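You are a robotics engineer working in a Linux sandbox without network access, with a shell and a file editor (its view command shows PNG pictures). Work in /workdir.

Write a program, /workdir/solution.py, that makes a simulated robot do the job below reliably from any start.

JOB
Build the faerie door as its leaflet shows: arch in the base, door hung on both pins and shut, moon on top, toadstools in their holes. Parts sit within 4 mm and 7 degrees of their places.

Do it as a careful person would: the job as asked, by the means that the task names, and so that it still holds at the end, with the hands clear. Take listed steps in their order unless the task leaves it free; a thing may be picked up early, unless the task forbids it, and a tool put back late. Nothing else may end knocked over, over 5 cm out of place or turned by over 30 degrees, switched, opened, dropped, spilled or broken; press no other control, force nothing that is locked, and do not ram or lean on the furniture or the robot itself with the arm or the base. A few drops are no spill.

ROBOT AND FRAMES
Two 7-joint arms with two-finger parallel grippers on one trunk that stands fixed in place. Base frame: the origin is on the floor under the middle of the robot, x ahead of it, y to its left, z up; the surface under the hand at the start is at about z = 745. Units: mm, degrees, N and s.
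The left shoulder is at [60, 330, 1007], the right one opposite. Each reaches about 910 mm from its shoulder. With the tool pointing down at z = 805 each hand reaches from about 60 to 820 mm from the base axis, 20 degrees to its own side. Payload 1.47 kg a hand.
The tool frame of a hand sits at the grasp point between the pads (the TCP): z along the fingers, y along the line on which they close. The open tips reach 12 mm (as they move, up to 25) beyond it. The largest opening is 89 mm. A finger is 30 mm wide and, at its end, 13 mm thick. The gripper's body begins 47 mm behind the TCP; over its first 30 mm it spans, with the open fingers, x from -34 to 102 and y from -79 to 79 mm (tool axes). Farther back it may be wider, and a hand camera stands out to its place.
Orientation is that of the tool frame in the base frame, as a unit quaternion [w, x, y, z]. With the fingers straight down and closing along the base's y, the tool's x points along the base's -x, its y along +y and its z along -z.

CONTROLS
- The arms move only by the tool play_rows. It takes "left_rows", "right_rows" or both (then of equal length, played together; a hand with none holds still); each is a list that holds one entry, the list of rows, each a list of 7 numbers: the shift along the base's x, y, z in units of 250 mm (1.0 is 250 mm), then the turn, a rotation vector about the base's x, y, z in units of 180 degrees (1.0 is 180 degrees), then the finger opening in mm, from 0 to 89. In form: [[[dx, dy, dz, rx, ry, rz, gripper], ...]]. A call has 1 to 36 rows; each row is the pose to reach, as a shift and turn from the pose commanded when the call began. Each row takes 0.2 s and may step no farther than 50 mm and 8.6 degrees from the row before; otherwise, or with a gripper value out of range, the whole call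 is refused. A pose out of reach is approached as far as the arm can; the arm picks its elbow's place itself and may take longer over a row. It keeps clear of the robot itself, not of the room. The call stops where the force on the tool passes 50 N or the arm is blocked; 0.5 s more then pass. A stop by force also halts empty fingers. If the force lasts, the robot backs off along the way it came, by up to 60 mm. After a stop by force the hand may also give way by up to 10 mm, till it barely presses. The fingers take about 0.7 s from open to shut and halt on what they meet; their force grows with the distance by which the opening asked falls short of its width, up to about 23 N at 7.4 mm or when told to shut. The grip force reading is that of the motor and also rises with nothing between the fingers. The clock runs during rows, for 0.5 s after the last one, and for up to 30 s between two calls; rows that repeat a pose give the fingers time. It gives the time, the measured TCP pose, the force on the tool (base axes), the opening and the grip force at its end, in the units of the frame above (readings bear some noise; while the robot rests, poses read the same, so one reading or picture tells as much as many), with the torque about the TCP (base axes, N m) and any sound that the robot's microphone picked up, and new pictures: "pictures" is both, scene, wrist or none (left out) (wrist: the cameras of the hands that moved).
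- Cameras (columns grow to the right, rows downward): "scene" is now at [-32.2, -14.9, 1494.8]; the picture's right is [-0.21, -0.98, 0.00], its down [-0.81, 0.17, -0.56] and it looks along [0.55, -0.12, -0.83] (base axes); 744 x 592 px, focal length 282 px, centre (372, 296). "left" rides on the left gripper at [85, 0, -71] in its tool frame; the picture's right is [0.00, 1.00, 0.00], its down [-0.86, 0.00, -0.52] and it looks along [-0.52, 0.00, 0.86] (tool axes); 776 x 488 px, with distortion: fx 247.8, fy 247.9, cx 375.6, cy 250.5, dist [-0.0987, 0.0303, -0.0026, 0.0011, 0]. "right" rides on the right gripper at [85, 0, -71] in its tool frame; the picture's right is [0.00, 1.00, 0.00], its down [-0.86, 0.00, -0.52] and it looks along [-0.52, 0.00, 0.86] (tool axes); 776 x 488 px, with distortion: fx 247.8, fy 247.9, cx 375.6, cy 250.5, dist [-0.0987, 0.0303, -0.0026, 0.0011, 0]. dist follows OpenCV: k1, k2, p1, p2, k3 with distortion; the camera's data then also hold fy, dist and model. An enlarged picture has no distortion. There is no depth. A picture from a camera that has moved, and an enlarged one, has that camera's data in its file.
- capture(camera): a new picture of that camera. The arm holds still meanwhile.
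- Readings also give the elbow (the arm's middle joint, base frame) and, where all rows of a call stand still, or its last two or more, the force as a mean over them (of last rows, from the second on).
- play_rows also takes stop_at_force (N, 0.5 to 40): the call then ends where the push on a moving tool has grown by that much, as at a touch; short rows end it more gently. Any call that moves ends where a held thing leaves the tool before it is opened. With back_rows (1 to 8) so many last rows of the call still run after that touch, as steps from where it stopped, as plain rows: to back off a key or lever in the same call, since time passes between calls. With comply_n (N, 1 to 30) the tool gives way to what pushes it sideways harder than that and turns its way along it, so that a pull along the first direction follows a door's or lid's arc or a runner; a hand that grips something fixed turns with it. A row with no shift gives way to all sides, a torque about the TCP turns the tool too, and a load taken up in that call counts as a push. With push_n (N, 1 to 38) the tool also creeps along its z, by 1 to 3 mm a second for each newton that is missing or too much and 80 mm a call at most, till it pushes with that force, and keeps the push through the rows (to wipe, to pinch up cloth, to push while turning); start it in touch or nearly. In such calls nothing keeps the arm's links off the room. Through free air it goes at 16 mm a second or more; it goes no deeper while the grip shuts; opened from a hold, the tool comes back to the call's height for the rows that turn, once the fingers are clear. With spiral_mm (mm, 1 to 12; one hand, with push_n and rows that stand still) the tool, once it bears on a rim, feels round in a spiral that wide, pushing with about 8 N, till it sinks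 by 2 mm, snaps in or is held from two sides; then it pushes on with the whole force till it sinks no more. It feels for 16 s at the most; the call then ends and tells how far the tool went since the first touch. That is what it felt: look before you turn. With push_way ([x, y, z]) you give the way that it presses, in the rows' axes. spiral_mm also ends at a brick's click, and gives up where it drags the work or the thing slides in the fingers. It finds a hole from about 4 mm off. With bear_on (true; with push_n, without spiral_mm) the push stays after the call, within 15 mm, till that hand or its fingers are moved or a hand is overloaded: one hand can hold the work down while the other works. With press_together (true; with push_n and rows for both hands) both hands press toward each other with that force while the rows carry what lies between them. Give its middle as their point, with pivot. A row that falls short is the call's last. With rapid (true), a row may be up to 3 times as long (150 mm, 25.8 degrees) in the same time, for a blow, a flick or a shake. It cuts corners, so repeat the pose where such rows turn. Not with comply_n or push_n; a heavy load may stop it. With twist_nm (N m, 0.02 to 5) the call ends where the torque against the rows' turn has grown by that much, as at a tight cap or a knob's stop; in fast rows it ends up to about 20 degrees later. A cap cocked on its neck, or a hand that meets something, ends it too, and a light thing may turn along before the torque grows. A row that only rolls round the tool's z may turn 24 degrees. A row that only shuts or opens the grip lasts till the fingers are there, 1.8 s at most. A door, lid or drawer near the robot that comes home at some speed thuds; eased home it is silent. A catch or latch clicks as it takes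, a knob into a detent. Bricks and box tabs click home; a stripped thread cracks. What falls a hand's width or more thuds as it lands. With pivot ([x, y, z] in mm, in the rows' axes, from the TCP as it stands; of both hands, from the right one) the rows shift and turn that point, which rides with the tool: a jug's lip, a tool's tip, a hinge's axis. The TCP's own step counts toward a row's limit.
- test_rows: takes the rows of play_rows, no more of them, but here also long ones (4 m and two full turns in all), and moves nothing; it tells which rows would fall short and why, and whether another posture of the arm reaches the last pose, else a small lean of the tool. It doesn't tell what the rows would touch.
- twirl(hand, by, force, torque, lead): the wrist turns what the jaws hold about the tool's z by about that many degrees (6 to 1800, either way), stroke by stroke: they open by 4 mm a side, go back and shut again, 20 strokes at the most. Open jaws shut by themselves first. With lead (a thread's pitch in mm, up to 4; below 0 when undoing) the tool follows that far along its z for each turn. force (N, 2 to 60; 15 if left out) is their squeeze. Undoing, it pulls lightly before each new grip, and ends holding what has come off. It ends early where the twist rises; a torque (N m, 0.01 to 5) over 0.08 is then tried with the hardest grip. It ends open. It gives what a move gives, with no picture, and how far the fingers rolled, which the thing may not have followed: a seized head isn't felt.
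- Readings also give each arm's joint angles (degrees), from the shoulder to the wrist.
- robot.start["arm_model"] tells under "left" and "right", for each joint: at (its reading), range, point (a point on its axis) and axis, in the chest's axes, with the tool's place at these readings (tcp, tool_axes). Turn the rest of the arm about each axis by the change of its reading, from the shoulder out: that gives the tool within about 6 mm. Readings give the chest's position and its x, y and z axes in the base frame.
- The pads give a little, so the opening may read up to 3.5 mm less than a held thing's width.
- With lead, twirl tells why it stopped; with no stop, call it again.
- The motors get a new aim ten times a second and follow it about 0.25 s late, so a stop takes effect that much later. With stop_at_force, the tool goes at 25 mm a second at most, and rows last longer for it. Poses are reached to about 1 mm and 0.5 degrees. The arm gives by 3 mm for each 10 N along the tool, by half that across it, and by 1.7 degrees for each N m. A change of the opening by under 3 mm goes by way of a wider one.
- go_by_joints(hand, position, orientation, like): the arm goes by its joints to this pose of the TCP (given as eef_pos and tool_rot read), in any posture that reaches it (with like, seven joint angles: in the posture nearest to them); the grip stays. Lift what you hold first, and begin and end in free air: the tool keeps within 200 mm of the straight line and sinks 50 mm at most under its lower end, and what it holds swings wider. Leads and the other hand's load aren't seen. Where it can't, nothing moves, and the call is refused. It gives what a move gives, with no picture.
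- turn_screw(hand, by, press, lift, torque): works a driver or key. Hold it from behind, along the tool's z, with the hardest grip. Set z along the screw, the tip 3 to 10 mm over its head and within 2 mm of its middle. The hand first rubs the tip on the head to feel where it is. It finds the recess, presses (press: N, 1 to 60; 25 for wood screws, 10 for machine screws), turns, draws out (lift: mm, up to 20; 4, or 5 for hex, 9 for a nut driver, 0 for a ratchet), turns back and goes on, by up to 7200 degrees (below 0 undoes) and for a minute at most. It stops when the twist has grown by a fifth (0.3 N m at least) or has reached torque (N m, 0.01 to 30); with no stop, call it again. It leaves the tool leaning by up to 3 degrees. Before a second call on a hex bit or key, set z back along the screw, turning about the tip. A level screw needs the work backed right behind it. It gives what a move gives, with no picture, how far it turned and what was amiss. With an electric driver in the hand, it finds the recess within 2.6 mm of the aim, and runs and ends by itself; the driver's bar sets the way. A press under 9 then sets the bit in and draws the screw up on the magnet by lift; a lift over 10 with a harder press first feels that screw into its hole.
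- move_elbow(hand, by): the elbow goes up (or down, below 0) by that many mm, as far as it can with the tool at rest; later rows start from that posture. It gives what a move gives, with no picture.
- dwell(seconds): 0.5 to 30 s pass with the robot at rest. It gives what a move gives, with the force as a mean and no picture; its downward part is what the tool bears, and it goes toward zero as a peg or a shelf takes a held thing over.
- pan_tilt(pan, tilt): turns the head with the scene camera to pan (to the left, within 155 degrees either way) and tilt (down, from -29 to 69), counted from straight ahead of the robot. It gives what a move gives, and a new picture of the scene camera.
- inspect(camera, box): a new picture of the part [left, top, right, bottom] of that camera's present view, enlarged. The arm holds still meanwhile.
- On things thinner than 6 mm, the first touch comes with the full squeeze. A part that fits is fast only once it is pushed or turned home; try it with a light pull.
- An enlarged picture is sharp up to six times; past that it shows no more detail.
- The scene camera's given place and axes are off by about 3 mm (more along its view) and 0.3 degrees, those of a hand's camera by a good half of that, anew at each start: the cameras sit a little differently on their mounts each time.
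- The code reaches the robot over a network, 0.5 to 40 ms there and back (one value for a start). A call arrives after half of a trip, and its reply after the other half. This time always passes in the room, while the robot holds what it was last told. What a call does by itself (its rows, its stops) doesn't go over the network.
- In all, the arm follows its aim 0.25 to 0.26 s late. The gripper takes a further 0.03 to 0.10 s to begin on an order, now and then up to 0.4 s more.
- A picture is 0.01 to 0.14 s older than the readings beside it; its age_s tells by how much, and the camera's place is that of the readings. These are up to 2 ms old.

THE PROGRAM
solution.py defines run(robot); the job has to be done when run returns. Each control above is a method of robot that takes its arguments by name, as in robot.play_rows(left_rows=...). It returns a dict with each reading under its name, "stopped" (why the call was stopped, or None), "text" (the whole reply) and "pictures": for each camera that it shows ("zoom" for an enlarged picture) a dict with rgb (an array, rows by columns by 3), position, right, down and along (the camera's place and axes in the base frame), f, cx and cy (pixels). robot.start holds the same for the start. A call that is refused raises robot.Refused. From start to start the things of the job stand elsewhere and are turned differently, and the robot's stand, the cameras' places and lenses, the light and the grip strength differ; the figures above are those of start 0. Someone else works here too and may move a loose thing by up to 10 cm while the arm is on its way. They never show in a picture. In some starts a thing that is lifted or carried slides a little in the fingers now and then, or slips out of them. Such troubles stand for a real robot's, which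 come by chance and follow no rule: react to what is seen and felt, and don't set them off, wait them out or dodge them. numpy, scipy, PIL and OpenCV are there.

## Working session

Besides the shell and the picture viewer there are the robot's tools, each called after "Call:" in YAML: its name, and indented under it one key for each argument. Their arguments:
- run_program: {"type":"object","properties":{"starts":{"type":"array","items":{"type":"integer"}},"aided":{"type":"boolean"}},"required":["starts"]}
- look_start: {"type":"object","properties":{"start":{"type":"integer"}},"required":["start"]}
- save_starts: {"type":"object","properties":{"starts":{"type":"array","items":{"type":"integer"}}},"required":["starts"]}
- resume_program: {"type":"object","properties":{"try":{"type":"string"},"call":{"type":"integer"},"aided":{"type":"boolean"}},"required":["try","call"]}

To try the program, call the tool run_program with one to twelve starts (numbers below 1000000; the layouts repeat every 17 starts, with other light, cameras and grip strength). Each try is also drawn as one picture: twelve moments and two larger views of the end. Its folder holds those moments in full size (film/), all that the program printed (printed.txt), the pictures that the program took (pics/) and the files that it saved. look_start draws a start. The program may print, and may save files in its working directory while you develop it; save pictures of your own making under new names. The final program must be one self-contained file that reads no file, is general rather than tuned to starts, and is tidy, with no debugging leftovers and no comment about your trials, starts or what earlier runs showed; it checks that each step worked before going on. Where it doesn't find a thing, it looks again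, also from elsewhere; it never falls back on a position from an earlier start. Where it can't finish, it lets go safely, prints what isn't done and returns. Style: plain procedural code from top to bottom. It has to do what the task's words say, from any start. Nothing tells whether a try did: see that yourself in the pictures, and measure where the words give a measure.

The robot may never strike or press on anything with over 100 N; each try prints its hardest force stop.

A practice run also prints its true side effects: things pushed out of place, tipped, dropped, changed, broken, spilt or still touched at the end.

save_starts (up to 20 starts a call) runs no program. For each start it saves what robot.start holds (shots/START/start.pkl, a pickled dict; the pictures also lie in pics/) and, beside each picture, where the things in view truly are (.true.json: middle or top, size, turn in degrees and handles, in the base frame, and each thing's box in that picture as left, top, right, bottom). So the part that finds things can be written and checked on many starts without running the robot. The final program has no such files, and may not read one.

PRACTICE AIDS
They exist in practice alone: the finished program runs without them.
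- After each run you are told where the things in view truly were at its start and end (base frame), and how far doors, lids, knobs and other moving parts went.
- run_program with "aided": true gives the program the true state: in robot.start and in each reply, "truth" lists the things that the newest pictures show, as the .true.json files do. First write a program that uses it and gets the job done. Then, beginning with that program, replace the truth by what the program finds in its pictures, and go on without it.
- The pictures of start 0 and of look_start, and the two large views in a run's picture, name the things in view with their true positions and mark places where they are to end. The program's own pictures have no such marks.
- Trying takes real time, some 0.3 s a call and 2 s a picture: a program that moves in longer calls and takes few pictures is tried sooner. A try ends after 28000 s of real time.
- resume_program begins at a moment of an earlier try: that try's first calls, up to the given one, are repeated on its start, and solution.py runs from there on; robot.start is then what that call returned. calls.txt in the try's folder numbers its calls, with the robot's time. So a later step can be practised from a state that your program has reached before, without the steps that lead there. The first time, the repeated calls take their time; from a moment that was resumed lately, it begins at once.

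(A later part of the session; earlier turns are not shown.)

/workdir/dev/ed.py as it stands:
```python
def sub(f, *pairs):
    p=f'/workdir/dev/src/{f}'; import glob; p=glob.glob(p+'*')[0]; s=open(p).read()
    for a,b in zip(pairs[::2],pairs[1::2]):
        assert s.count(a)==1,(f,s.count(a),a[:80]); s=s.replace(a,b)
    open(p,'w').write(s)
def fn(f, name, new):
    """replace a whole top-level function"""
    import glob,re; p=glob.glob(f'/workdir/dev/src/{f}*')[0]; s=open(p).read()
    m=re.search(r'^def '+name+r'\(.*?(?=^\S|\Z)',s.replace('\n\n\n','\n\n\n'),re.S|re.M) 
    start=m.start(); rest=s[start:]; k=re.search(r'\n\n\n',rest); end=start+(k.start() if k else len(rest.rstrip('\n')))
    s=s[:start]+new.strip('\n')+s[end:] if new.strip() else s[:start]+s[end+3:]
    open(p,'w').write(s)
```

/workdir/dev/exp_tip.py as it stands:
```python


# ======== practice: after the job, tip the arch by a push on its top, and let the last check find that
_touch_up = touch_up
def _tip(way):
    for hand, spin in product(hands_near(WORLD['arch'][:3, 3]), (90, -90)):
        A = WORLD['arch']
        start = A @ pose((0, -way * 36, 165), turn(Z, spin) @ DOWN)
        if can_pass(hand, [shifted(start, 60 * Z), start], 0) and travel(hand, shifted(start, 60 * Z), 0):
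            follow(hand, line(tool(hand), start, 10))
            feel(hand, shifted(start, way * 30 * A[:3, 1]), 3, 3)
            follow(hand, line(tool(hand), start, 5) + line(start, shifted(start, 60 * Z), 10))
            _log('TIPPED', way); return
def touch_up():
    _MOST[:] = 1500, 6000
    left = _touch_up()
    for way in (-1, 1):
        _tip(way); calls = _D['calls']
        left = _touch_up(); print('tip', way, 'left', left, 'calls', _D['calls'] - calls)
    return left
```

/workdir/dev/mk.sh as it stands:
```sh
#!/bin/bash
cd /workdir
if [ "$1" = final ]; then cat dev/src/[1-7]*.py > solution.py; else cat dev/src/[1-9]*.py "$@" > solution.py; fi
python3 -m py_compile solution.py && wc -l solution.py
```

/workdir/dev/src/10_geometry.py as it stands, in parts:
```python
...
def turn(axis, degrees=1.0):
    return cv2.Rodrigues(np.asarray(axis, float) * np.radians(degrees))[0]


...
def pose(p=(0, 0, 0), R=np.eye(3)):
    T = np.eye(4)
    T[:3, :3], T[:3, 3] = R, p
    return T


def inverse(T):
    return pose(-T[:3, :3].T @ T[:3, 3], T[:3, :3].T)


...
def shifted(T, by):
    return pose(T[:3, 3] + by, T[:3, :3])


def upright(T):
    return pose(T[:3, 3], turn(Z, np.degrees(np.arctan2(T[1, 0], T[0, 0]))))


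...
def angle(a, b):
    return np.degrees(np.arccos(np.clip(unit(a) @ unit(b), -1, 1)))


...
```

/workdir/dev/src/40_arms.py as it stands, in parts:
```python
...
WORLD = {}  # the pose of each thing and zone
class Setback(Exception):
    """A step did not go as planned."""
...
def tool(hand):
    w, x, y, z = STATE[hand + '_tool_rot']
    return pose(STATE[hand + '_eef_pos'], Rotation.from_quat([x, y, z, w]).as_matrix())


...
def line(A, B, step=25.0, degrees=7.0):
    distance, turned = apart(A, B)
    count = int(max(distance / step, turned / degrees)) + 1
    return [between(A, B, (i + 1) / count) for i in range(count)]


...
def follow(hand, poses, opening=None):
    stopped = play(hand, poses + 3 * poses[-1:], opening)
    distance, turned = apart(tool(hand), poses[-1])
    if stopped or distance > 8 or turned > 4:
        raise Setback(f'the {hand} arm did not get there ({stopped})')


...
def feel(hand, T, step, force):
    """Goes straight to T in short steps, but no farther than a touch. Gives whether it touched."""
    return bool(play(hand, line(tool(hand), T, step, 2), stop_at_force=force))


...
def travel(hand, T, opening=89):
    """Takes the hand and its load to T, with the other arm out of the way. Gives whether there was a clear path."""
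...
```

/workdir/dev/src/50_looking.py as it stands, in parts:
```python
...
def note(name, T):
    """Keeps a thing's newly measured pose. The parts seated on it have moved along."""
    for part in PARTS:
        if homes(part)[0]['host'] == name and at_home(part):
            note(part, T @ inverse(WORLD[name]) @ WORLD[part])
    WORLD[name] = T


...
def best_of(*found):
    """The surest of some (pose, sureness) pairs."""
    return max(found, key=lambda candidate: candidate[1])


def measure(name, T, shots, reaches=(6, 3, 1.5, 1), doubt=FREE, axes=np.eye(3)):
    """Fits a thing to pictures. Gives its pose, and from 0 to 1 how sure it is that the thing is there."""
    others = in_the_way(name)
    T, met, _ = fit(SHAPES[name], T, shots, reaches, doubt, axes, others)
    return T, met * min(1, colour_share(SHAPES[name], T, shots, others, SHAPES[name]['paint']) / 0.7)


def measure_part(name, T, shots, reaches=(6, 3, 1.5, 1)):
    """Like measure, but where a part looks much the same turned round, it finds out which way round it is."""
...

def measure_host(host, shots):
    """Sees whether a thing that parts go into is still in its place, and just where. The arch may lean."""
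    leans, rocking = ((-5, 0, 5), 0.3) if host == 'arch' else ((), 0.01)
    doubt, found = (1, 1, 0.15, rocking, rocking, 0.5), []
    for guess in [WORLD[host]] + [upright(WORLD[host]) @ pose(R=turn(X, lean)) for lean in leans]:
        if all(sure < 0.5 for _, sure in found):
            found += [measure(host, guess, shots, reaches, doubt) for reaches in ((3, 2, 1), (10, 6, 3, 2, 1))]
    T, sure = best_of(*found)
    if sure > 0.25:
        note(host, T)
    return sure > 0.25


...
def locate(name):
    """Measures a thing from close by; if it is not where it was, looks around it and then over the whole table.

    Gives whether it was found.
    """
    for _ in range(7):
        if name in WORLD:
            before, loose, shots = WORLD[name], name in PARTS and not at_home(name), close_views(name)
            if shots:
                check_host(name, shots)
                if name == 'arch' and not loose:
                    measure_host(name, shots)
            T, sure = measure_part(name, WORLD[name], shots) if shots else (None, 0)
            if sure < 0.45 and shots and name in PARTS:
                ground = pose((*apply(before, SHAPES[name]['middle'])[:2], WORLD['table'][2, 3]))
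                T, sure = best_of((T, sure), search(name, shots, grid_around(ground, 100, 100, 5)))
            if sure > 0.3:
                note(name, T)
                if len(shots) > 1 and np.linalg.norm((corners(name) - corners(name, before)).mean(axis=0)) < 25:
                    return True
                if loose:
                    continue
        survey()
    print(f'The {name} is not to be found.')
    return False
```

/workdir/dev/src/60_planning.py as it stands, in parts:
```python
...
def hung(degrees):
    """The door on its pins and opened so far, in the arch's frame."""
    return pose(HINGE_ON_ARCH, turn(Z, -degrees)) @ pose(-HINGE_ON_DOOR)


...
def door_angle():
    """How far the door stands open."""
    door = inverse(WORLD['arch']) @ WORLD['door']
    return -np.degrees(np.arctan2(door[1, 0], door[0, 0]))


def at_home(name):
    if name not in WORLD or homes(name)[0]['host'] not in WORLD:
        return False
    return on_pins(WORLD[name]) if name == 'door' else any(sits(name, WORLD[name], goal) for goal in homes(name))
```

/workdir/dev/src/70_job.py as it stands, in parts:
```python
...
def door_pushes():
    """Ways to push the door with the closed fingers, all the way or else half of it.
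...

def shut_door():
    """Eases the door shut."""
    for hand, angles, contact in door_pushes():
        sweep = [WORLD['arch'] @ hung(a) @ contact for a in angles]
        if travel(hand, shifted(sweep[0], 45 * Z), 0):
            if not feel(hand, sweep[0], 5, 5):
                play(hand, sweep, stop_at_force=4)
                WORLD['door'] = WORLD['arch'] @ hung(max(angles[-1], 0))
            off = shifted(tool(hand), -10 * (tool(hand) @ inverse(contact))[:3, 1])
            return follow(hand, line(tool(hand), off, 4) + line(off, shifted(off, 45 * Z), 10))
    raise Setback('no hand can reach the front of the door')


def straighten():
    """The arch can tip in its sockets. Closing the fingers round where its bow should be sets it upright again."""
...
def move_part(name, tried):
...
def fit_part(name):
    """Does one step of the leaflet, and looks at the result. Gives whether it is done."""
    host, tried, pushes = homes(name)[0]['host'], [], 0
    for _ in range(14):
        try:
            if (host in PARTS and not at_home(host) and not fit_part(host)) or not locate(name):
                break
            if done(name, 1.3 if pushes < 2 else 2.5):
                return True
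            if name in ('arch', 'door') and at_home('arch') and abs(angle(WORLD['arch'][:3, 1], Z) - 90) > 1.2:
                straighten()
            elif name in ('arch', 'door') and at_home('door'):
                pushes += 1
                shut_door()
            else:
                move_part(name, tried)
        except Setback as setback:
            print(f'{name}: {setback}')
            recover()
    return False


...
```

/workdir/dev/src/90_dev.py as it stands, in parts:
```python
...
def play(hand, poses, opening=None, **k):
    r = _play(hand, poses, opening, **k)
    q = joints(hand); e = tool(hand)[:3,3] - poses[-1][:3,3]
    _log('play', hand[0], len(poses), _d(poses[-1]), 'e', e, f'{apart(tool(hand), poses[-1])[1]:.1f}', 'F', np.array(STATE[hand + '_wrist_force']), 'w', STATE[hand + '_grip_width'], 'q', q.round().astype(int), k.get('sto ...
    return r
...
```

```bash
cd /workdir; awk '/fit_part door/{n++} n>=1' runs/039_start0/log.txt | grep -E 'measure arch|straighten|shut_door|!!|door_angle|let_go' | sed -E 's/^[ 0-9]+s +//; s/measure //; s/ q \[[^]]*\]//' | cut -c1-170 | head -22; for s in 11 6; do echo == $s; awk '/TIPPED/{n++} n==1' runs/039_start$s/log.txt | grep -E 'measure (arch|door)|straighten|shut_door|!!|door_angle|unfinished ->|survey|search' | sed -E 's/^[ 0-9]+s +//; s/measure //; s/<[^>]*>//' | cut -c1-150 | head -42; done
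```

```text
arch [#43] <456.7,-313.8,767.3 yaw-11.5 z(0.002,0.001,1.00)> sure 0.83 moved [0.6 0.1] ERR[0.6 0.1 0.3] tilt0.1/0 yaw-0.5
arch [#43] <456.7,-313.8,767.3 yaw-11.5 z(0.002,0.001,1.00)> sure 0.84 moved [0.6 0.1] ERR[0.6 0.1 0.3] tilt0.1/0 yaw-0.5
let_go right 
arch [#53,#54] <455.9,-315.4,767.3 yaw-11.4 z(0.001,-0.001,1.00)> sure 0.23 moved [1.8 0.2] ERR[0.8 2.3 0.3] tilt0.1/3 yaw-0.4
arch [#53,#54] <457.6,-315.3,767.3 yaw-11.5 z(-0.015,-0.031,1.00)> sure 0.62 moved [1.8 2.1] ERR[ 1.2 -0.   0.1] tilt2.0/3 yaw-0.5
straighten 
arch [#55,#56] <455.8,-314.7,767.5 yaw-11.6 z(-0.002,-0.021,1.00)> sure 0.45 moved [0.9 1.2] ERR[0.3 0.4 0.4] tilt1.2/2 yaw-0.6
arch [#55,#56] <455.8,-314.3,767.5 yaw-11.6 z(-0.004,-0.029,1.00)> sure 0.64 moved [0.5 1.7] ERR[0.2 0.2 0.3] tilt1.7/2 yaw-0.6
straighten 
arch [#57,#58] <455.7,-315.0,767.5 yaw-11.7 z(-0.003,-0.020,1.00)> sure 0.41 moved [1.1 1.2] ERR[0.3 0.3 0.4] tilt1.2/2 yaw-0.7
arch [#57,#58] <455.9,-314.4,767.5 yaw-11.7 z(-0.004,-0.029,1.00)> sure 0.62 moved [0.7 1.7] ERR[0.3 0.  0.3] tilt1.7/2 yaw-0.7
straighten 
arch [#59,#60] <455.5,-315.6,767.5 yaw-11.8 z(-0.000,-0.004,1.00)> sure 0.26 moved [1.8 0.3] ERR[0.2 0.8 0.5] tilt0.3/2 yaw-0.8
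arch [#59,#60] <455.8,-314.3,767.5 yaw-11.7 z(-0.005,-0.032,1.00)> sure 0.72 moved [0.5 1.8] ERR[ 0.1 -0.1  0.3] tilt1.8/2 yaw-0.7
straighten 
arch [#61,#62] <455.7,-315.6,767.5 yaw-11.7 z(-0.000,-0.004,1.00)> sure 0.24 moved [1.8 0.3] ERR[0.4 0.9 0.5] tilt0.2/2 yaw-0.7
arch [#61,#62] <455.9,-314.4,767.5 yaw-11.6 z(-0.005,-0.031,1.00)> sure 0.61 moved [0.6 1.8] ERR[ 0.3 -0.   0.3] tilt1.8/2 yaw-0.6
straighten 
arch [#63,#64] <455.5,-315.8,767.5 yaw-12.0 z(-0.000,-0.002,1.00)> sure 0.24 moved [2.  0.1] ERR[0.2 0.9 0.5] tilt0.1/2 yaw-1.0
arch [#63,#64] <455.5,-314.7,767.5 yaw-11.7 z(-0.004,-0.031,1.00)> sure 0.74 moved [0.9 1.8] ERR[-0.1 -0.4  0.3] tilt1.8/2 yaw-0.7
straighten 
arch [#65,#66] <455.6,-315.0,767.5 yaw-11.8 z(-0.001,-0.011,1.00)> sure 0.32 moved [1.2 0.7] ERR[0.2 0.9 0.4] tilt0.7/2 yaw-0.8
== 11
arch [#112,#113,#114]  sure 0.28 moved [4.3 3.6] ERR[ 0.1 -3.7 -0.9] tilt3.7/6 yaw0.2
door [#112,#113,#114]  sure 0.13 moved [3.5 0.9] ERR[ 5.3 -6.7 -0.4] tilt1.7/6 yaw7.4
unfinished -> [arch,door,moon]
arch [#115,#116]  sure 0.25 moved [2.  0.1] ERR[ 3.2 -4.2  1.1] tilt0.2/6 yaw-0.4
arch [#115,#116]  sure 0.27 moved [6.2 0.1] ERR[ 0.1 -1.1  1. ] tilt0.2/6 yaw-0.5
arch [#115,#116]  sure 0.15 moved [1.9 0.2] ERR[ 8.  -9.2  1.3] tilt5.1/6 yaw-0.3
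arch [#115,#116]  sure 0.18 moved [5.6 0.3] ERR[ 5.6 -6.6  1.3] tilt5.1/6 yaw-0.2
arch [#115,#116]  sure 0.26 moved [2. 0.] ERR[ 3.1 -4.   1. ] tilt0.0/6 yaw-0.4
arch [#115,#116]  sure 0.28 moved [6.  0.1] ERR[ 0.1 -1.   1. ] tilt0.1/6 yaw-0.5
arch [#115,#116]  sure 0.77 moved [1.3 0.5] ERR[-0.2 -1.   0.2] tilt5.5/6 yaw-0.3
arch [#115,#116]  sure 0.77 moved [1.3 0.5] ERR[-0.2 -1.   0.2] tilt5.5/6 yaw-0.3
arch [#115,#116]  sure 0.80 moved [0.5 0.1] ERR[-0.2 -1.   0.7] tilt5.5/6 yaw-0.4
arch [#115,#116]  sure 0.66 moved [0.5 0.1] ERR[ 8.8 -9.8  1.9] tilt5.5/6 yaw179.6
straighten 
arch [#117,#118]  sure 0.83 moved [0.5 0.1] ERR[ 0.1 -0.2  0.9] tilt0.1/0 yaw-0.3
arch [#117,#118]  sure 0.83 moved [0.5 0.1] ERR[ 0.1 -0.2  0.9] tilt0.1/0 yaw-0.3
arch [#117,#118]  sure 0.83 moved [0.4 0.1] ERR[ 0.1 -0.2  0.5] tilt0.2/0 yaw-0.3
arch [#117,#118]  sure 0.68 moved [0.4 0.1] ERR[ 9.1 -9.   0.6] tilt0.2/0 yaw179.7
arch [#119,#120]  sure 0.66 moved [0.8 0.3] ERR[0.6 0.6 0.6] tilt0.1/0 yaw-0.5
arch [#119,#120]  sure 0.65 moved [0.8 0.3] ERR[0.6 0.6 0.6] tilt0.1/0 yaw-0.5
door [#119,#120]  sure 0.25 moved [1.7 2.9] ERR[ 2.8 -2.8 -1.8] tilt3.1/1 yaw7.3
door [#119,#120]  sure 0.22 moved [2.3 2.5] ERR[ -0.7 -22.7  -1.6] tilt1.7/1 yaw-169.6
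search door -> [,0.17] (2.5s)
survey 
search_flat board -> [,0.27] (0.4s)
door [#121,#122,#123,#124]  sure 0.26 moved [2.2 2.5] ERR[-0.1 -3.7  0.2] tilt2.1/1 yaw6.6
search door -> [,0.30] (3.7s)
arch [#121,#122,#123,#124]  sure 0.60 moved [1.3 0.9] ERR[-1.2 -0.5  1.7] tilt0.8/0 yaw-0.3
arch [#125,#126]  sure 0.59 moved [1.  0.7] ERR[0.2 0.6 1.7] tilt0.3/0 yaw-0.7
arch [#125,#126]  sure 0.59 moved [1.  0.7] ERR[0.2 0.5 1.7] tilt0.3/0 yaw-0.7
door [#125,#126]  sure 0.20 moved [1.4 2. ] ERR[ 6.9 -7.  -5.1] tilt162.4/1 yaw0.3
door [#125,#126]  sure 0.15 moved [0.4 1.8] ERR[-12.3  -7.9   0.6] tilt161.6/1 yaw179.7
search door -> [,0.15] (2.2s)
survey 
search_flat board -> [,0.29] (0.2s)
door [#127,#128,#129,#130]  sure 0.28 moved [6.1 6.7] ERR[ 5.2 -7.9 -5.9] tilt166.3/1 yaw-2.0
search door -> [,0.56] (4.0s)
arch [#127,#128,#129,#130]  sure 0.69 moved [1.7 0.3] ERR[-0.  -0.3  0.3] tilt0.4/0 yaw-0.4
arch [#131,#132]  sure 0.55 moved [0.1 0.8] ERR[0.3 0.1 0.4] tilt0.1/0 yaw-1.2
arch [#131,#132]  sure 0.55 moved [0.1 0.8] ERR[0.3 0.1 0.4] tilt0.1/0 yaw-1.2
door [#131,#132]  sure 0.75 moved [2.5 1.6] ERR[-0.2  0.3 -0.3] tilt1.3/1 yaw0.1
door [#131,#132]  sure 0.56 moved [2.5 1.6] ERR[ -6.9 -17.3  -0.7] tilt1.2/1 yaw-179.9
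== 6
arch [#124,#125,#126]  sure 0.18 moved [2.8 1.4] ERR[3.4 2.4 2.5] tilt1.2/6 yaw0.4
door [#124,#125,#126]  sure 0.18 moved [4.  2.4] ERR[6.3 4.5 1.7] tilt1.1/6 yaw4.7
unfinished -> [arch,door,moon]
arch [#127,#128]  sure 0.23 moved [2.1 0.1] ERR[5.3 2.5 0.8] tilt0.2/6 yaw0.4
arch [#127,#128]  sure 0.23 moved [6.4 0.3] ERR[1.1 0.8 0.8] tilt0.1/6 yaw0.2
arch [#127,#128]  sure 0.07 moved [1.9 0.3] ERR[12.   5.1  1. ] tilt5.1/6 yaw0.7
arch [#127,#128]  sure 0.08 moved [3.8 0.3] ERR[10.3  4.1  1. ] tilt5.1/6 yaw0.6
arch [#127,#128]  sure 0.24 moved [2.  0.1] ERR[5.1 2.5 0.8] tilt0.1/6 yaw0.4
arch [#127,#128]  sure 0.23 moved [6.2 0.3] ERR[1.2 0.8 0.8] tilt0.2/6 yaw0.1
arch [#127,#128]  sure 0.68 moved [1.1 0.6] ERR[ 0.9  0.5 -0. ] tilt5.5/6 yaw0.2
arch [#127,#128]  sure 0.68 moved [1.1 0.6] ERR[ 0.9  0.5 -0. ] tilt5.5/6 yaw0.2
arch [#127,#128]  sure 0.73 moved [1.2 0.1] ERR[0.8 0.6 1.1] tilt5.5/6 yaw0.1
arch [#127,#128]  sure 0.60 moved [1.2 0.1] ERR[12.4  5.3  2.3] tilt5.5/6 yaw-179.9
straighten 
arch [#129,#130]  sure 0.68 moved [0.9 0.3] ERR[ 0.6 -0.4  0.9] tilt0.2/0 yaw0.1
arch [#129,#130]  sure 0.68 moved [0.9 0.3] ERR[ 0.6 -0.4  0.9] tilt0.2/0 yaw0.1
arch [#129,#130]  sure 0.70 moved [0.9 0.2] ERR[ 0.6 -0.3  1.8] tilt0.3/0 yaw0.0
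arch [#129,#130]  sure 0.57 moved [1.  0.2] ERR[12.3  4.5  1.8] tilt0.3/0 yaw-180.0
arch [#131,#132]  sure 0.68 moved [0.4 0.4] ERR[ 0.5 -0.2  1.7] tilt0.2/0 yaw0.0
arch [#131,#132]  sure 0.68 moved [0.4 0.4] ERR[ 0.5 -0.2  1.7] tilt0.2/0 yaw0.0
door [#131,#132]  sure 0.21 moved [3.  2.3] ERR[ 3.4  0.2 -0.5] tilt2.1/1 yaw7.1
door [#131,#132]  sure 0.26 moved [5.8 3.7] ERR[ 19.  -10.   -3.3] tilt2.9/1 yaw-172.5
search door -> [,0.15] (1.5s)
survey 
door [#133,#134,#135,#136]  sure 0.36 moved [6.  8.6] ERR[ 1.2 -0.4 -0.8] tilt1.6/1 yaw-0.8
search door -> [,0.37] (3.6s)
arch [#133,#134,#135,#136]  sure 0.54 moved [1.  0.9] ERR[0.7 0.4 1.5] tilt1.0/0 yaw0.3
arch [#137,#138]  sure 0.71 moved [0.4 0.3] ERR[0.6 0.3 1.5] tilt0.8/0 yaw0.5
arch [#137,#138]  sure 0.71 moved [0.4 0.3] ERR[0.6 0.3 1.5] tilt0.8/0 yaw0.5
door [#137,#138]  sure 0.78 moved [5.4 2.6] ERR[-0.7  0.7 -0.2] tilt1.1/1 yaw-0.4
door [#137,#138]  sure 0.65 moved [5.2 2.5] ERR[ 13.2 -12.2  -0.8] tilt1.0/1 yaw179.4
door_angle -> 7.94 (0.0s)
shut_door 
door_angle -> 7.94 (0.0s)
arch [#139,#140]  sure 0.73 moved [0.4 0.2] ERR[0.5 0.4 1.5] tilt0.7/0 yaw0.3
arch [#139,#140]  sure 0.73 moved [0.4 0.2] ERR[0.5 0.4 1.5] tilt0.7/0 yaw0.3
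door [#139,#140]  sure 0.68 moved [2. 2.] ERR[-0.3  0.5  0.1] tilt1.2/1 yaw0.2
door [#139,#140]  sure 0.62 moved [1.7 1.8] ERR[ 15.3 -10.4  -0.3] tilt0.9/1 yaw-179.7
door_angle -> -0.87 (0.0s)
arch [#141,#142]  sure 0.74 moved [0.6 0.2] ERR[ 0.7 -0.1  1.4] tilt0.7/0 yaw0.1
arch [#141,#142]  sure 0.74 moved [0.6 0.2] ERR[ 0.7 -0.1  1.4] tilt0.7/0 yaw0.1
arch [#143,#144,#145]  sure 0.73 moved [1.4 0.7] ERR[0.5 0.2 0.9] tilt0.1/0 yaw0.4
```

```bash
cd /workdir; cat > /tmp/e5.py <<'E'
exec(open('/workdir/dev/ed.py').read())
fn('70','shut_door','''def shut_door():
    """Eases the door shut. That also brings back the arch, which the open door's weight may have tipped."""
    for hand, angles, contact in door_pushes():
        arches = [WORLD['arch'] if a > 12 else upright(WORLD['arch']) for a in angles]
        sweep = [arch @ hung(a) @ contact for arch, a in zip(arches, angles)]
        if travel(hand, shifted(sweep[0], 45 * Z), 0):
            if not feel(hand, sweep[0], 5, 5):
                play(hand, sweep, stop_at_force=4)
                note('arch', arches[-1])
                WORLD['door'] = arches[-1] @ hung(max(angles[-1], 0))
            off = shifted(tool(hand), -10 * (tool(hand) @ inverse(contact))[:3, 1])
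            return follow(hand, line(tool(hand), off, 4) + line(off, shifted(off, 45 * Z), 10))
    raise Setback('no hand can reach the front of the door')
''')
fn('70','done','''def tipped():
    return angle(WORLD['arch'][:3, 2], Z) > 1.5


def done(name, ajar=2.5):
    """Whether a part is in its place; the door has to be open by less than ajar, on an upright arch."""
    if not at_home(name):
        return False
    if name == 'door':
        return not tipped() and -4 < door_angle() < ajar
    return name != 'arch' or at_home('door') or not tipped()
''')
sub('70',"""            if name in ('arch', 'door') and at_home('arch') and abs(angle(WORLD['arch'][:3, 1], Z) - 90) > 1.2:
                straighten()
            elif name in ('arch', 'door') and at_home('door'):
                pushes += 1
                shut_door()
            else:
                move_part(name, tried)
""","""            if name not in ('arch', 'door') or not at_home('door'):
                move_part(name, tried)
            elif tipped() and door_angle() < 15:
                straighten()
            else:
                pushes += 1
                shut_door()
""")
sub('50',"""                if name == 'arch' and not loose:
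                    measure_host(name, shots)
            T, sure = measure_part(name, WORLD[name], shots) if shots else (None, 0)
""","""            T, sure = None, 0
            for guess in likely_poses(name):
                if shots and sure < 0.5:
                    T, sure = best_of((T, sure), measure_part(name, guess, shots))
""")
fn('50','measure_host','''def likely_poses(name):
    """Where a thing was last seen; once in place, the arch may have tipped since, and the door swung."""
    if name == 'arch' and at_home(name):
        return [WORLD[name]] + [upright(WORLD[name]) @ pose(R=turn(X, lean)) for lean in (-5, 0, 5)]
    if name == 'door' and at_home(name):
        return [WORLD[name]] + [WORLD['arch'] @ hung(degrees) for degrees in range(0, 121, 6)]
    return [WORLD[name]]


def measure_host(host, shots):
    """Sees whether a thing that parts go into is still in its place, and just where."""
    rocking = 0.3 if host == 'arch' else 0.01
    doubt, found = (1, 1, 0.15, rocking, rocking, 0.5), []
    for guess in likely_poses(host):
        if all(sure < 0.5 for _, sure in found):
            found += [measure(host, guess, shots, reaches, doubt) for reaches in ((3, 2, 1), (10, 6, 3, 2, 1))]
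    T, sure = best_of(*found)
    if sure > 0.25:
        note(host, T)
    return sure > 0.25
''')
E
python3 /tmp/e5.py; awk 'length>120' dev/src/[1-7]*.py; dev/mk.sh dev/exp_tip.py; sed -n '/^def locate/,$p' dev/src/50_looking.py
```

```text
2124 solution.py
def locate(name):
    """Measures a thing from close by; if it is not where it was, looks around it and then over the whole table.

    Gives whether it was found.
    """
    for _ in range(7):
        if name in WORLD:
            before, loose, shots = WORLD[name], name in PARTS and not at_home(name), close_views(name)
            if shots:
                check_host(name, shots)
            T, sure = None, 0
            for guess in likely_poses(name):
                if shots and sure < 0.5:
                    T, sure = best_of((T, sure), measure_part(name, guess, shots))
            if sure < 0.45 and shots and name in PARTS:
                ground = pose((*apply(before, SHAPES[name]['middle'])[:2], WORLD['table'][2, 3]))
                T, sure = best_of((T, sure), search(name, shots, grid_around(ground, 100, 100, 5)))
            if sure > 0.3:
                note(name, T)
                if len(shots) > 1 and np.linalg.norm((corners(name) - corners(name, before)).mean(axis=0)) < 25:
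                    return True
                if loose:
                    continue
        survey()
    print(f'The {name} is not to be found.')
    return False
```

```bash
cd /workdir && ls && ls dev dev/src && cat dev/mk.sh && wc -l dev/src/* && cat dev/exp_tip.py
```

```text
__pycache__
dev
pics
runs
shots
solution.py
start0
dev:
boardtest.py
bundle.py
chain.py
dumpimg.py
e1.py
e2.py
e3.py
ed.py
exp1.py
exp_drop.py
exp_resume.py
exp_stuck.py
exp_tip.py
exp_toss.py
exp_wedge.py
forces.py
judge.py
lg.sh
lib0.py
mc.py
mk.sh
mont.py
off.py
plantest.py
rect.py
seattest.py
shuttest.py
src
src_bak_015
src_bak_017
src_bak_019
src_bak_027
src_bak_030
src_bak_031
src_bak_033
stat.py
tpl.py
truth.py
unused.py

dev/src:
10_geometry.py
20_shapes.py
30_vision.py
40_arms.py
50_looking.py
60_planning.py
70_job.py
90_dev.py
#!/bin/bash
cd /workdir
if [ "$1" = final ]; then cat dev/src/[1-7]*.py > solution.py; else cat dev/src/[1-9]*.py "$@" > solution.py; fi
python3 -m py_compile solution.py && wc -l solution.py
   166 dev/src/10_geometry.py
   122 dev/src/20_shapes.py
   262 dev/src/30_vision.py
   315 dev/src/40_arms.py
   404 dev/src/50_looking.py
   343 dev/src/60_planning.py
   387 dev/src/70_job.py
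   105 dev/src/90_dev.py
  2104 total


# ======== practice: after the job, tip the arch by a push on its top, and let the last check find that
_touch_up = touch_up
def _tip(way):
    for hand, spin in product(hands_near(WORLD['arch'][:3, 3]), (90, -90)):
        A = WORLD['arch']
        start = A @ pose((0, -way * 36, 165), turn(Z, spin) @ DOWN)
        if can_pass(hand, [shifted(start, 60 * Z), start], 0) and travel(hand, shifted(start, 60 * Z), 0):
            follow(hand, line(tool(hand), start, 10))
            feel(hand, shifted(start, way * 30 * A[:3, 1]), 3, 3)
            follow(hand, line(tool(hand), start, 5) + line(start, shifted(start, 60 * Z), 10))
            _log('TIPPED', way); return
def touch_up():
    _MOST[:] = 1500, 6000
    left = _touch_up()
    for way in (-1, 1):
        _tip(way); calls = _D['calls']
        left = _touch_up(); print('tip', way, 'left', left, 'calls', _D['calls'] - calls)
    return left
```

```bash
cd /workdir && cat dev/src/70_job.py
```

```text
# ---------------------------------------------------------------- handling parts

# The arch would rock along with a spiral, so its pins are felt for by taps at these offsets.
PROBES = [1.8 * turn(Z, bearing) @ X for bearing in (0, 180, 60, 240, 120, 300)]


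def set_grip(hand, opening):
    play(hand, [tool(hand)] * 6, opening)


def take(hand, name, grasp):
    """Checks from just over the part that it is still there, then grips and lifts it."""
    clear = clear_of(name, grasp['T'])
    if not travel(hand, WORLD[name] @ clear, opened(grasp['width'])):
        raise Setback(f'there is no clear path to the {name}')
    T, sure = measure(name, WORLD[name], [photograph(hand, corners(name))], (4, 2, 1), (2, 2, 0.1, 0.1, 0.1, 1))
    if sure < 0.25 or np.linalg.norm(corners(name, T) - corners(name), axis=1).max() > 4:
        raise Setback(f'the {name} is not where it was')
    WORLD[name] = T
    settle(hand, T @ clear @ pose((0, 0, 10)))
    if feel(hand, T @ grasp['T'], 4, 4):
        play(hand, [tool(hand) @ pose((0, 0, -1))])
    elif apart(tool(hand), T @ grasp['T'])[0] > 0.8:
        settle(hand, T @ grasp['T'], stop_at_force=4)
    if apart(tool(hand), T @ grasp['T'])[0] < 4:
        set_grip(hand, 0)
    if abs(STATE[hand + '_grip_width'] - grasp['width'] + 1) > 4:
        set_grip(hand, opened(grasp['width']))
        follow(hand, line(tool(hand), T @ clear, 8))
        raise Setback(f'the fingers did not close on the {name}')
    offset = (inverse(tool(hand)) @ WORLD.pop(name) @ grasp['T'])[:3, 3]
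    HELD[hand] = name, shifted(inverse(grasp['T']), offset * (1, 0, 1))
    up = shifted(tool(hand), 25 * Z)
    follow(hand, line(tool(hand), up, 4) + line(up, shifted(tool(hand), (freed(name, T) - T)[:3, 3]), 6))


def side_views(hand, host, points):
    """Pictures from the head and the idle hand, each set right by the host in it."""
    around = np.vstack([points, corners(host).clip(points.min(axis=0) - 110, points.max(axis=0) + 110)])
    shots = [photograph(camera, around, 10) for camera in ('scene', other_hand(hand))]
    return [shot for shot in shots if align(shot, host, (5, 2.5, 1.5), 0.5)[1] > 0.25]


def measure_hold(hand, host):
    """Sees how the part sits in the fingers now; it may have slid or turned between the pads. Gives by how much."""
    name, hold = HELD[hand]
    frame, shape, before = tool(hand), SHAPES[name], tool(hand) @ hold
    shots = [photograph(hand, corners(name, before), 15)] + side_views(hand, host, corners(name, before))
    doubt = (6, 0.7, 6, 3 if 'round' in shape else 0.7, 5, 0.7)
    Rs = np.array([turn(frame[:3, 1], spin) for spin in RANDOM.normal(0, 12, 200)])
    ps = frame[:3, 3] + Rs @ (before - frame)[:3, 3] + RANDOM.normal(0, 7, (200, 2)) @ frame[:3, [0, 2]].T
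    guesses = climb(shape, Rs @ before[:3, :3], ps, shots, in_the_way(name), frame[:3, [0, 2]].T, frame[:3, [1]].T)
    found = [measure(name, guess, shots, (5, 2.5, 1.2, 1), doubt, frame[:3, :3])
             for guess in [before] + [T for T, _ in guesses]]
    T, sure = max(found, key=lambda candidate: candidate[1] - 0.004 * min(sum(apart(candidate[0], before)), 15))
    if sure < 0.3:  # it may have flipped over
        T, sure = best_of((T, sure), search(name, shots, apply(frame, list(product(range(-40, 41, 5), repeat=3)))))
    if sure < 0.2:
        raise Setback(f'the {name} is not to be seen in the fingers')
    HELD[hand] = name, inverse(frame) @ T
    return np.linalg.norm(corners(name, frame @ HELD[hand][1]) - corners(name, before), axis=1).max()


def host_in_place(hand, host):
    """A look from the carrying hand at what its part goes into. Gives whether that is still there."""
    if host != 'board':
        return measure_host(host, [photograph(hand, corners(host), 8)])
    around = apply(tool(hand) @ HELD[hand][1], list(product((-130, 130), (-130, 130), (0,))))
    measure_host(host, [photograph(hand, around, 8)])
    return True


def carrying(hand, T):
    """The tool's pose that puts the held part at T."""
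    return T @ inverse(HELD[hand][1])


def grasp_now(hand):
    return dict(T=inverse(HELD[hand][1]), width=STATE[hand + '_grip_width'])


def check_hold(hand, goal, host):
    """Like measure_hold, but gives up where the part has slid so far that the hand could not bring it to its goal."""
    name, slid, felt = HELD[hand][0], measure_hold(hand, host), ('arch',) * (goal['host'] == 'arch')
    if slid > 8 and not can_put(hand, name, grasp_now(hand), goal, ignore=('clutter', *felt), extra=-2):
        raise Setback(f'the {name} has slid too far in the fingers')
    return slid


def bring(hand, goal):
    """Carries the held part to over its goal, with a look at it before setting off and after each touch on the way."""
    for _ in range(5):
        if apart(tool(hand), carrying(hand, raised(goal, 22, 1)))[0] < 15:
            return
        check_hold(hand, goal, 'board')
        if not travel(hand, carrying(hand, raised(goal, 22, 1))):
            break
    raise Setback(f'there is no clear path for the {HELD[hand][0]}')


def line_up(hand, goal):
    """Brings the part just over its seat, looking again after each large correction."""
    for _ in range(3):
        if check_hold(hand, goal, goal['host']) < 3:
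            break
        settle(hand, carrying(hand, raised(goal, 14, 1)), stop_at_force=5)
    if goal['aside'].any():
        feel(hand, carrying(hand, raised(goal, 11, 1)), 4, 5)
        feel(hand, carrying(hand, raised(goal, 11)), 4, 5)
        measure_hold(hand, goal['host'])
    settle(hand, carrying(hand, raised(goal, 4)), stop_at_force=5)


def lower(hand, goal, grope):
    """Lowers the part by touch; with grope, it feels round for the seat from the rim. Gives whether it went in."""
    name, host, depth = HELD[hand][0], goal['host'], goal['depth']
    seat = carrying(hand, raised(goal, -depth))
    below = shifted(seat, -2.5 * Z)

    def height():
        return tool(hand)[2, 3] - seat[2, 3]

    feel(hand, below, 1.5, 3)
    if not depth:
        return True
    rough, grope = height() > 1.5, grope and abs(height() - depth) < 3
    if grope and host != 'arch':
        play(hand, [tool(hand)] * 2, push_n=5, spiral_mm=3, push_way=[0, 0, -1])
    for aside in PROBES if grope and host == 'arch' else ():
        if height() > depth - 3:
            up, over = shifted(tool(hand), 4 * Z), shifted(seat, aside + (height() + 4) * Z)
            play(hand, [up, up, over, over] + line(over, shifted(below, aside), 1.5), stop_at_force=3)
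    if 1.5 < height() <= depth - 3:
        feel(hand, shifted(tool(hand), -(height() + 2.5) * Z), 1, 8)
    if rough:
        host_in_place(hand, host)
    measure_hold(hand, host)
    T = tool(hand) @ HELD[hand][1]
    return on_pins(T) if goal['aside'].any() else sits(name, T, goal)


def lift_out(hand, goal):
    up = shifted(tool(hand), Z * max(carrying(hand, raised(goal, 10))[2, 3] - tool(hand)[2, 3], 3))
    follow(hand, line(tool(hand), up, 3) + line(up, carrying(hand, raised(goal, 14, 1)), 4, 2))


def let_go(hand):
    name, hold = HELD.pop(hand)
    WORLD[name] = tool(hand) @ hold
    set_grip(hand, opened(STATE[hand + '_grip_width']))
    follow(hand, line(tool(hand), WORLD[name] @ clear_of(name, inverse(hold)), 8))


def put(hand, goal):
    """Carries the held part to a goal and seats it there."""
    name, host = HELD[hand][0], goal['host']
    for attempt in range(5):
        bring(hand, goal)
        if not host_in_place(hand, host):
            if not locate(host) or (host in PARTS and not at_home(host)):
                raise Setback(f'the {host} is not in its place')
            continue
        line_up(hand, goal)
        if lower(hand, goal, attempt > 0):
            return let_go(hand)
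        lift_out(hand, goal)
    raise Setback(f'the {name} does not go in')


def put_down(hand):
    """Frees the hand safely: the part goes back to a stand or onto the board, or else straight down."""
    (name, hold), grasp = HELD[hand], grasp_now(hand)
    goals = sum(beds(name, tool(hand) @ hold), stands(name))
    goals.sort(key=lambda goal: lean_cost(raised(goal, 0) @ grasp['T']) + goal['cost'])
    goal = next((goal for goal in goals if can_put(hand, name, grasp, goal)), None)
    try:
        if goal:
            put(hand, goal)
    finally:
        if hand in HELD:
            height = corners(name, tool(hand) @ HELD[hand][1])[:, 2].min() - WORLD['table'][2, 3]
            feel(hand, shifted(tool(hand), -height * Z), 3, 4)
            let_go(hand)


def shove(name):
    """Slides a part that cannot be gripped where it lies to a more open place."""
    for hand, behind, shift in () if standing(name) else shoves(name):
        if travel(hand, behind @ pose((0, 0, -60)), 0):
            settle(hand, behind @ pose((0, 0, -50)))
            if not feel(hand, behind, 4, 4):
                feel(hand, shifted(behind, shift + 5 * unit(shift)), 4, 5)
                WORLD[name] = shifted(WORLD[name], (tool(hand) - behind)[:3, 3] - 5 * unit(shift))
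            off = shifted(tool(hand), -3 * unit(shift))
            return follow(hand, [off] + line(off, off @ pose((0, 0, -60)), 10))
    raise Setback(f'there is no way to move the {name}')


def door_pushes():
    """Ways to push the door with the closed fingers, all the way or else half of it.

    Gives the hand, the door's angles on the way, and the tool's pose on the door.
    """
    start, fingers = max(door_angle(), 0), hand_shape(0)['corners']
    whole = np.r_[np.arange(start + 12, 12, -4), np.arange(12, -3.1, -1.5)]
    for angles, spins in product((whole, whole[whole > start / 2]), ((90, -90), (0, 180))):
        for away, along, spin in product((10, 25, 0, 40), (0, 20, -20, 35, -35), spins):
            R = turn(X, away) @ turn(Y, along) @ turn(Z, spin) @ DOWN
            tips = fingers[fingers[:, 2] > 10] @ R.T
            contact = pose((5 - tips[:, 0].mean(), -2.9 - tips[:, 1].max(), 88 - tips[:, 2].min()), R)
            path = [WORLD['arch'] @ hung(a) @ contact for a in angles]
            coming, going = ([shifted(T, height * Z) for height in (45, 22, 0)] for T in (path[0], path[-1]))
            for hand in hands_near(WORLD['door'][:3, 3]):
                if can_pass(hand, coming, 0) and can_pass(hand, path[::2] + going[::-1], 0, ignore=('door',)):
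                    yield hand, angles, contact


def shut_door():
    """Eases the door shut. That also brings back the arch, which the open door's weight may have tipped."""
    for hand, angles, contact in door_pushes():
        arches = [WORLD['arch'] if a > 12 else upright(WORLD['arch']) for a in angles]
        sweep = [arch @ hung(a) @ contact for arch, a in zip(arches, angles)]
        if travel(hand, shifted(sweep[0], 45 * Z), 0):
            if not feel(hand, sweep[0], 5, 5):
                play(hand, sweep, stop_at_force=4)
                note('arch', arches[-1])
                WORLD['door'] = arches[-1] @ hung(max(angles[-1], 0))
            off = shifted(tool(hand), -10 * (tool(hand) @ inverse(contact))[:3, 1])
            return follow(hand, line(tool(hand), off, 4) + line(off, shifted(off, 45 * Z), 10))
    raise Setback('no hand can reach the front of the door')


def straighten():
    """The arch can tip in its sockets. Closing the fingers round where its bow should be sets it upright again."""
    arch = raised(homes('arch')[0], -homes('arch')[0]['depth'])
    for lean, spin, hand in product((0, -20, 20, -40, 40), (0, 180), hands_near(arch[:3, 3])):
        at = arch @ pose((0, 0, 94), turn(Y, lean)) @ pose((0, 0, 69), turn(Z, spin) @ DOWN)
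        clear = at @ pose((0, 0, -70))
        if can_pass(hand, line(clear, at), 72) and travel(hand, clear, 72):
            if not feel(hand, at, 5, 4):
                for opening in (50, 42, 34, 26, 18, 50):
                    set_grip(hand, opening)
                note('arch', arch)
            return follow(hand, line(tool(hand), clear, 8))
    raise Setback('no hand can reach the top of the arch')


# ---------------------------------------------------------------- the job

def tipped():
    return angle(WORLD['arch'][:3, 2], Z) > 1.5


def done(name, ajar=2.5):
    """Whether a part is in its place; the door has to be open by less than ajar, on an upright arch."""
    if not at_home(name):
        return False
    if name == 'door':
        return not tipped() and -4 < door_angle() < ajar
    return name != 'arch' or at_home('door') or not tipped()


def next_move(name, tried):
    """Home if that can be done; else to where the part is easier to take, or a neighbour out of its way.

    Gives the part to move, and the hand, grasp and goal for it; or None.
    """
    both_ends = np.vstack([corners(name), corners(name, raised(homes(name)[0], 0))])
    if least_gap(SHAPES['tray'], WORLD['tray'], both_ends, 100) < 70:
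        find_tray()
    plan = first_plan(name, ways_home(name) + ways_to_stand(name), tried)
    if plan:
        return name, *plan
    moved = [mover for mover, _, _ in tried]
    for mover in sorted([name] * (not standing(name)) + neighbours(name), key=moved.count):
        if mover != name and not locate(mover):
            continue
        plan = first_plan(mover, ways_to_stand(mover) * (mover != name) + ways_to_lie(mover), tried)
        if plan:
            return mover, *plan
    plan = plan_move(name, homes(name), tried, ignore=('clutter',))
    return plan and (name, *plan)


def move_part(name, tried):
    move = next_move(name, tried)
    if move is None:
        return shove(name)
    mover, hand, grasp, goal = move
    tried.append((mover, hand, grasp['kind']))
    take(hand, mover, grasp)
    put(hand, goal)


def recover():
    for hand in HANDS:
        try:
            if hand in HELD:
                put_down(hand)
            go_up(hand)
            if tool(hand)[2, 3] < WORLD['table'][2, 3] + 200:
                park(hand)
        except Setback as setback:
            print(setback)


def fit_part(name):
    """Does one step of the leaflet, and looks at the result. Gives whether it is done."""
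    host, tried, pushes = homes(name)[0]['host'], [], 0
    for _ in range(14):
        try:
            if (host in PARTS and not at_home(host) and not fit_part(host)) or not locate(name):
                break
            if done(name, 1.3 if pushes < 2 else 2.5):
                return True
            if name not in ('arch', 'door') or not at_home('door'):
                move_part(name, tried)
            elif tipped() and door_angle() < 15:
                straighten()
            else:
                pushes += 1
                shut_door()
        except Setback as setback:
            print(f'{name}: {setback}')
            recover()
    return False


def prepare():
    """Parks the arms, finds everything and calibrates the cameras."""
    WORLD.update(table=pose((480, -40, 745)), wall=pose(), bounds=pose())
    for hand in sorted(HANDS, key=lambda hand: apart(tool(hand), PARKED[hand])[0]):
        park(hand)
    find_furniture()
    WORLD['unknown'] = WORLD['table']
    calibrate()
    WORLD.update({name: raised(stands(name)[0], -12) for name in ('arch', 'door')})
    WORLD['tray'] = pose(WORLD['board'][:3, 3] - 450 * Y, turn(Z, -90))  # as near as it can stand, till it is measured
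    survey()


def unfinished():
    """A look at the whole from all cameras, with the hands clear. Gives the parts that are not as the leaflet shows."""
    for hand in HANDS:
        park(hand)
    shots = [photograph(camera, np.vstack([corners('base'), corners('moon')]), 10) for camera in ('scene', *HANDS)]
    shots = [shot for shot in shots if align(shot, 'base', (5, 2.5, 1.5), 0.5)[1] > 0.25]
    doubtful = []
    for name in PARTS:
        T, sure = measure(name, WORLD[name], shots, (4, 2, 1.5), (3,) * 6)
        if sure > 0.4:
            note(name, T)
        if sure <= 0.4 or not done(name):
            doubtful.append(name)
    return doubtful


def touch_up():
    """Sets right what has shifted meanwhile, till a look at the whole shows nothing amiss. Gives what is not done."""
    for _ in range(3):
        doubtful = unfinished()
        left = [name for name in doubtful if not fit_part(name)]
        if left or not doubtful:
            break
    return left


def run(robot):
    STATE.update(robot.start, robot=robot)
    GRIP.update(left=89.0, right=89.0)
    MOUNT.update({hand: inverse(tool(hand)) @ camera_pose(robot.start['pictures'][hand]) for hand in HANDS})
    MOUNT['scene'] = pose()
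    left = list(PARTS)
    try:
        prepare()
        while left and fit_part(left[0]):
            left.pop(0)
        if not left:
            left = touch_up()
        for hand in HANDS:
            park(hand)
    except Setback as setback:
        print(setback)
        recover()
    print('Not done: ' + ', '.join(left) if left else 'The faerie door is built.')
```

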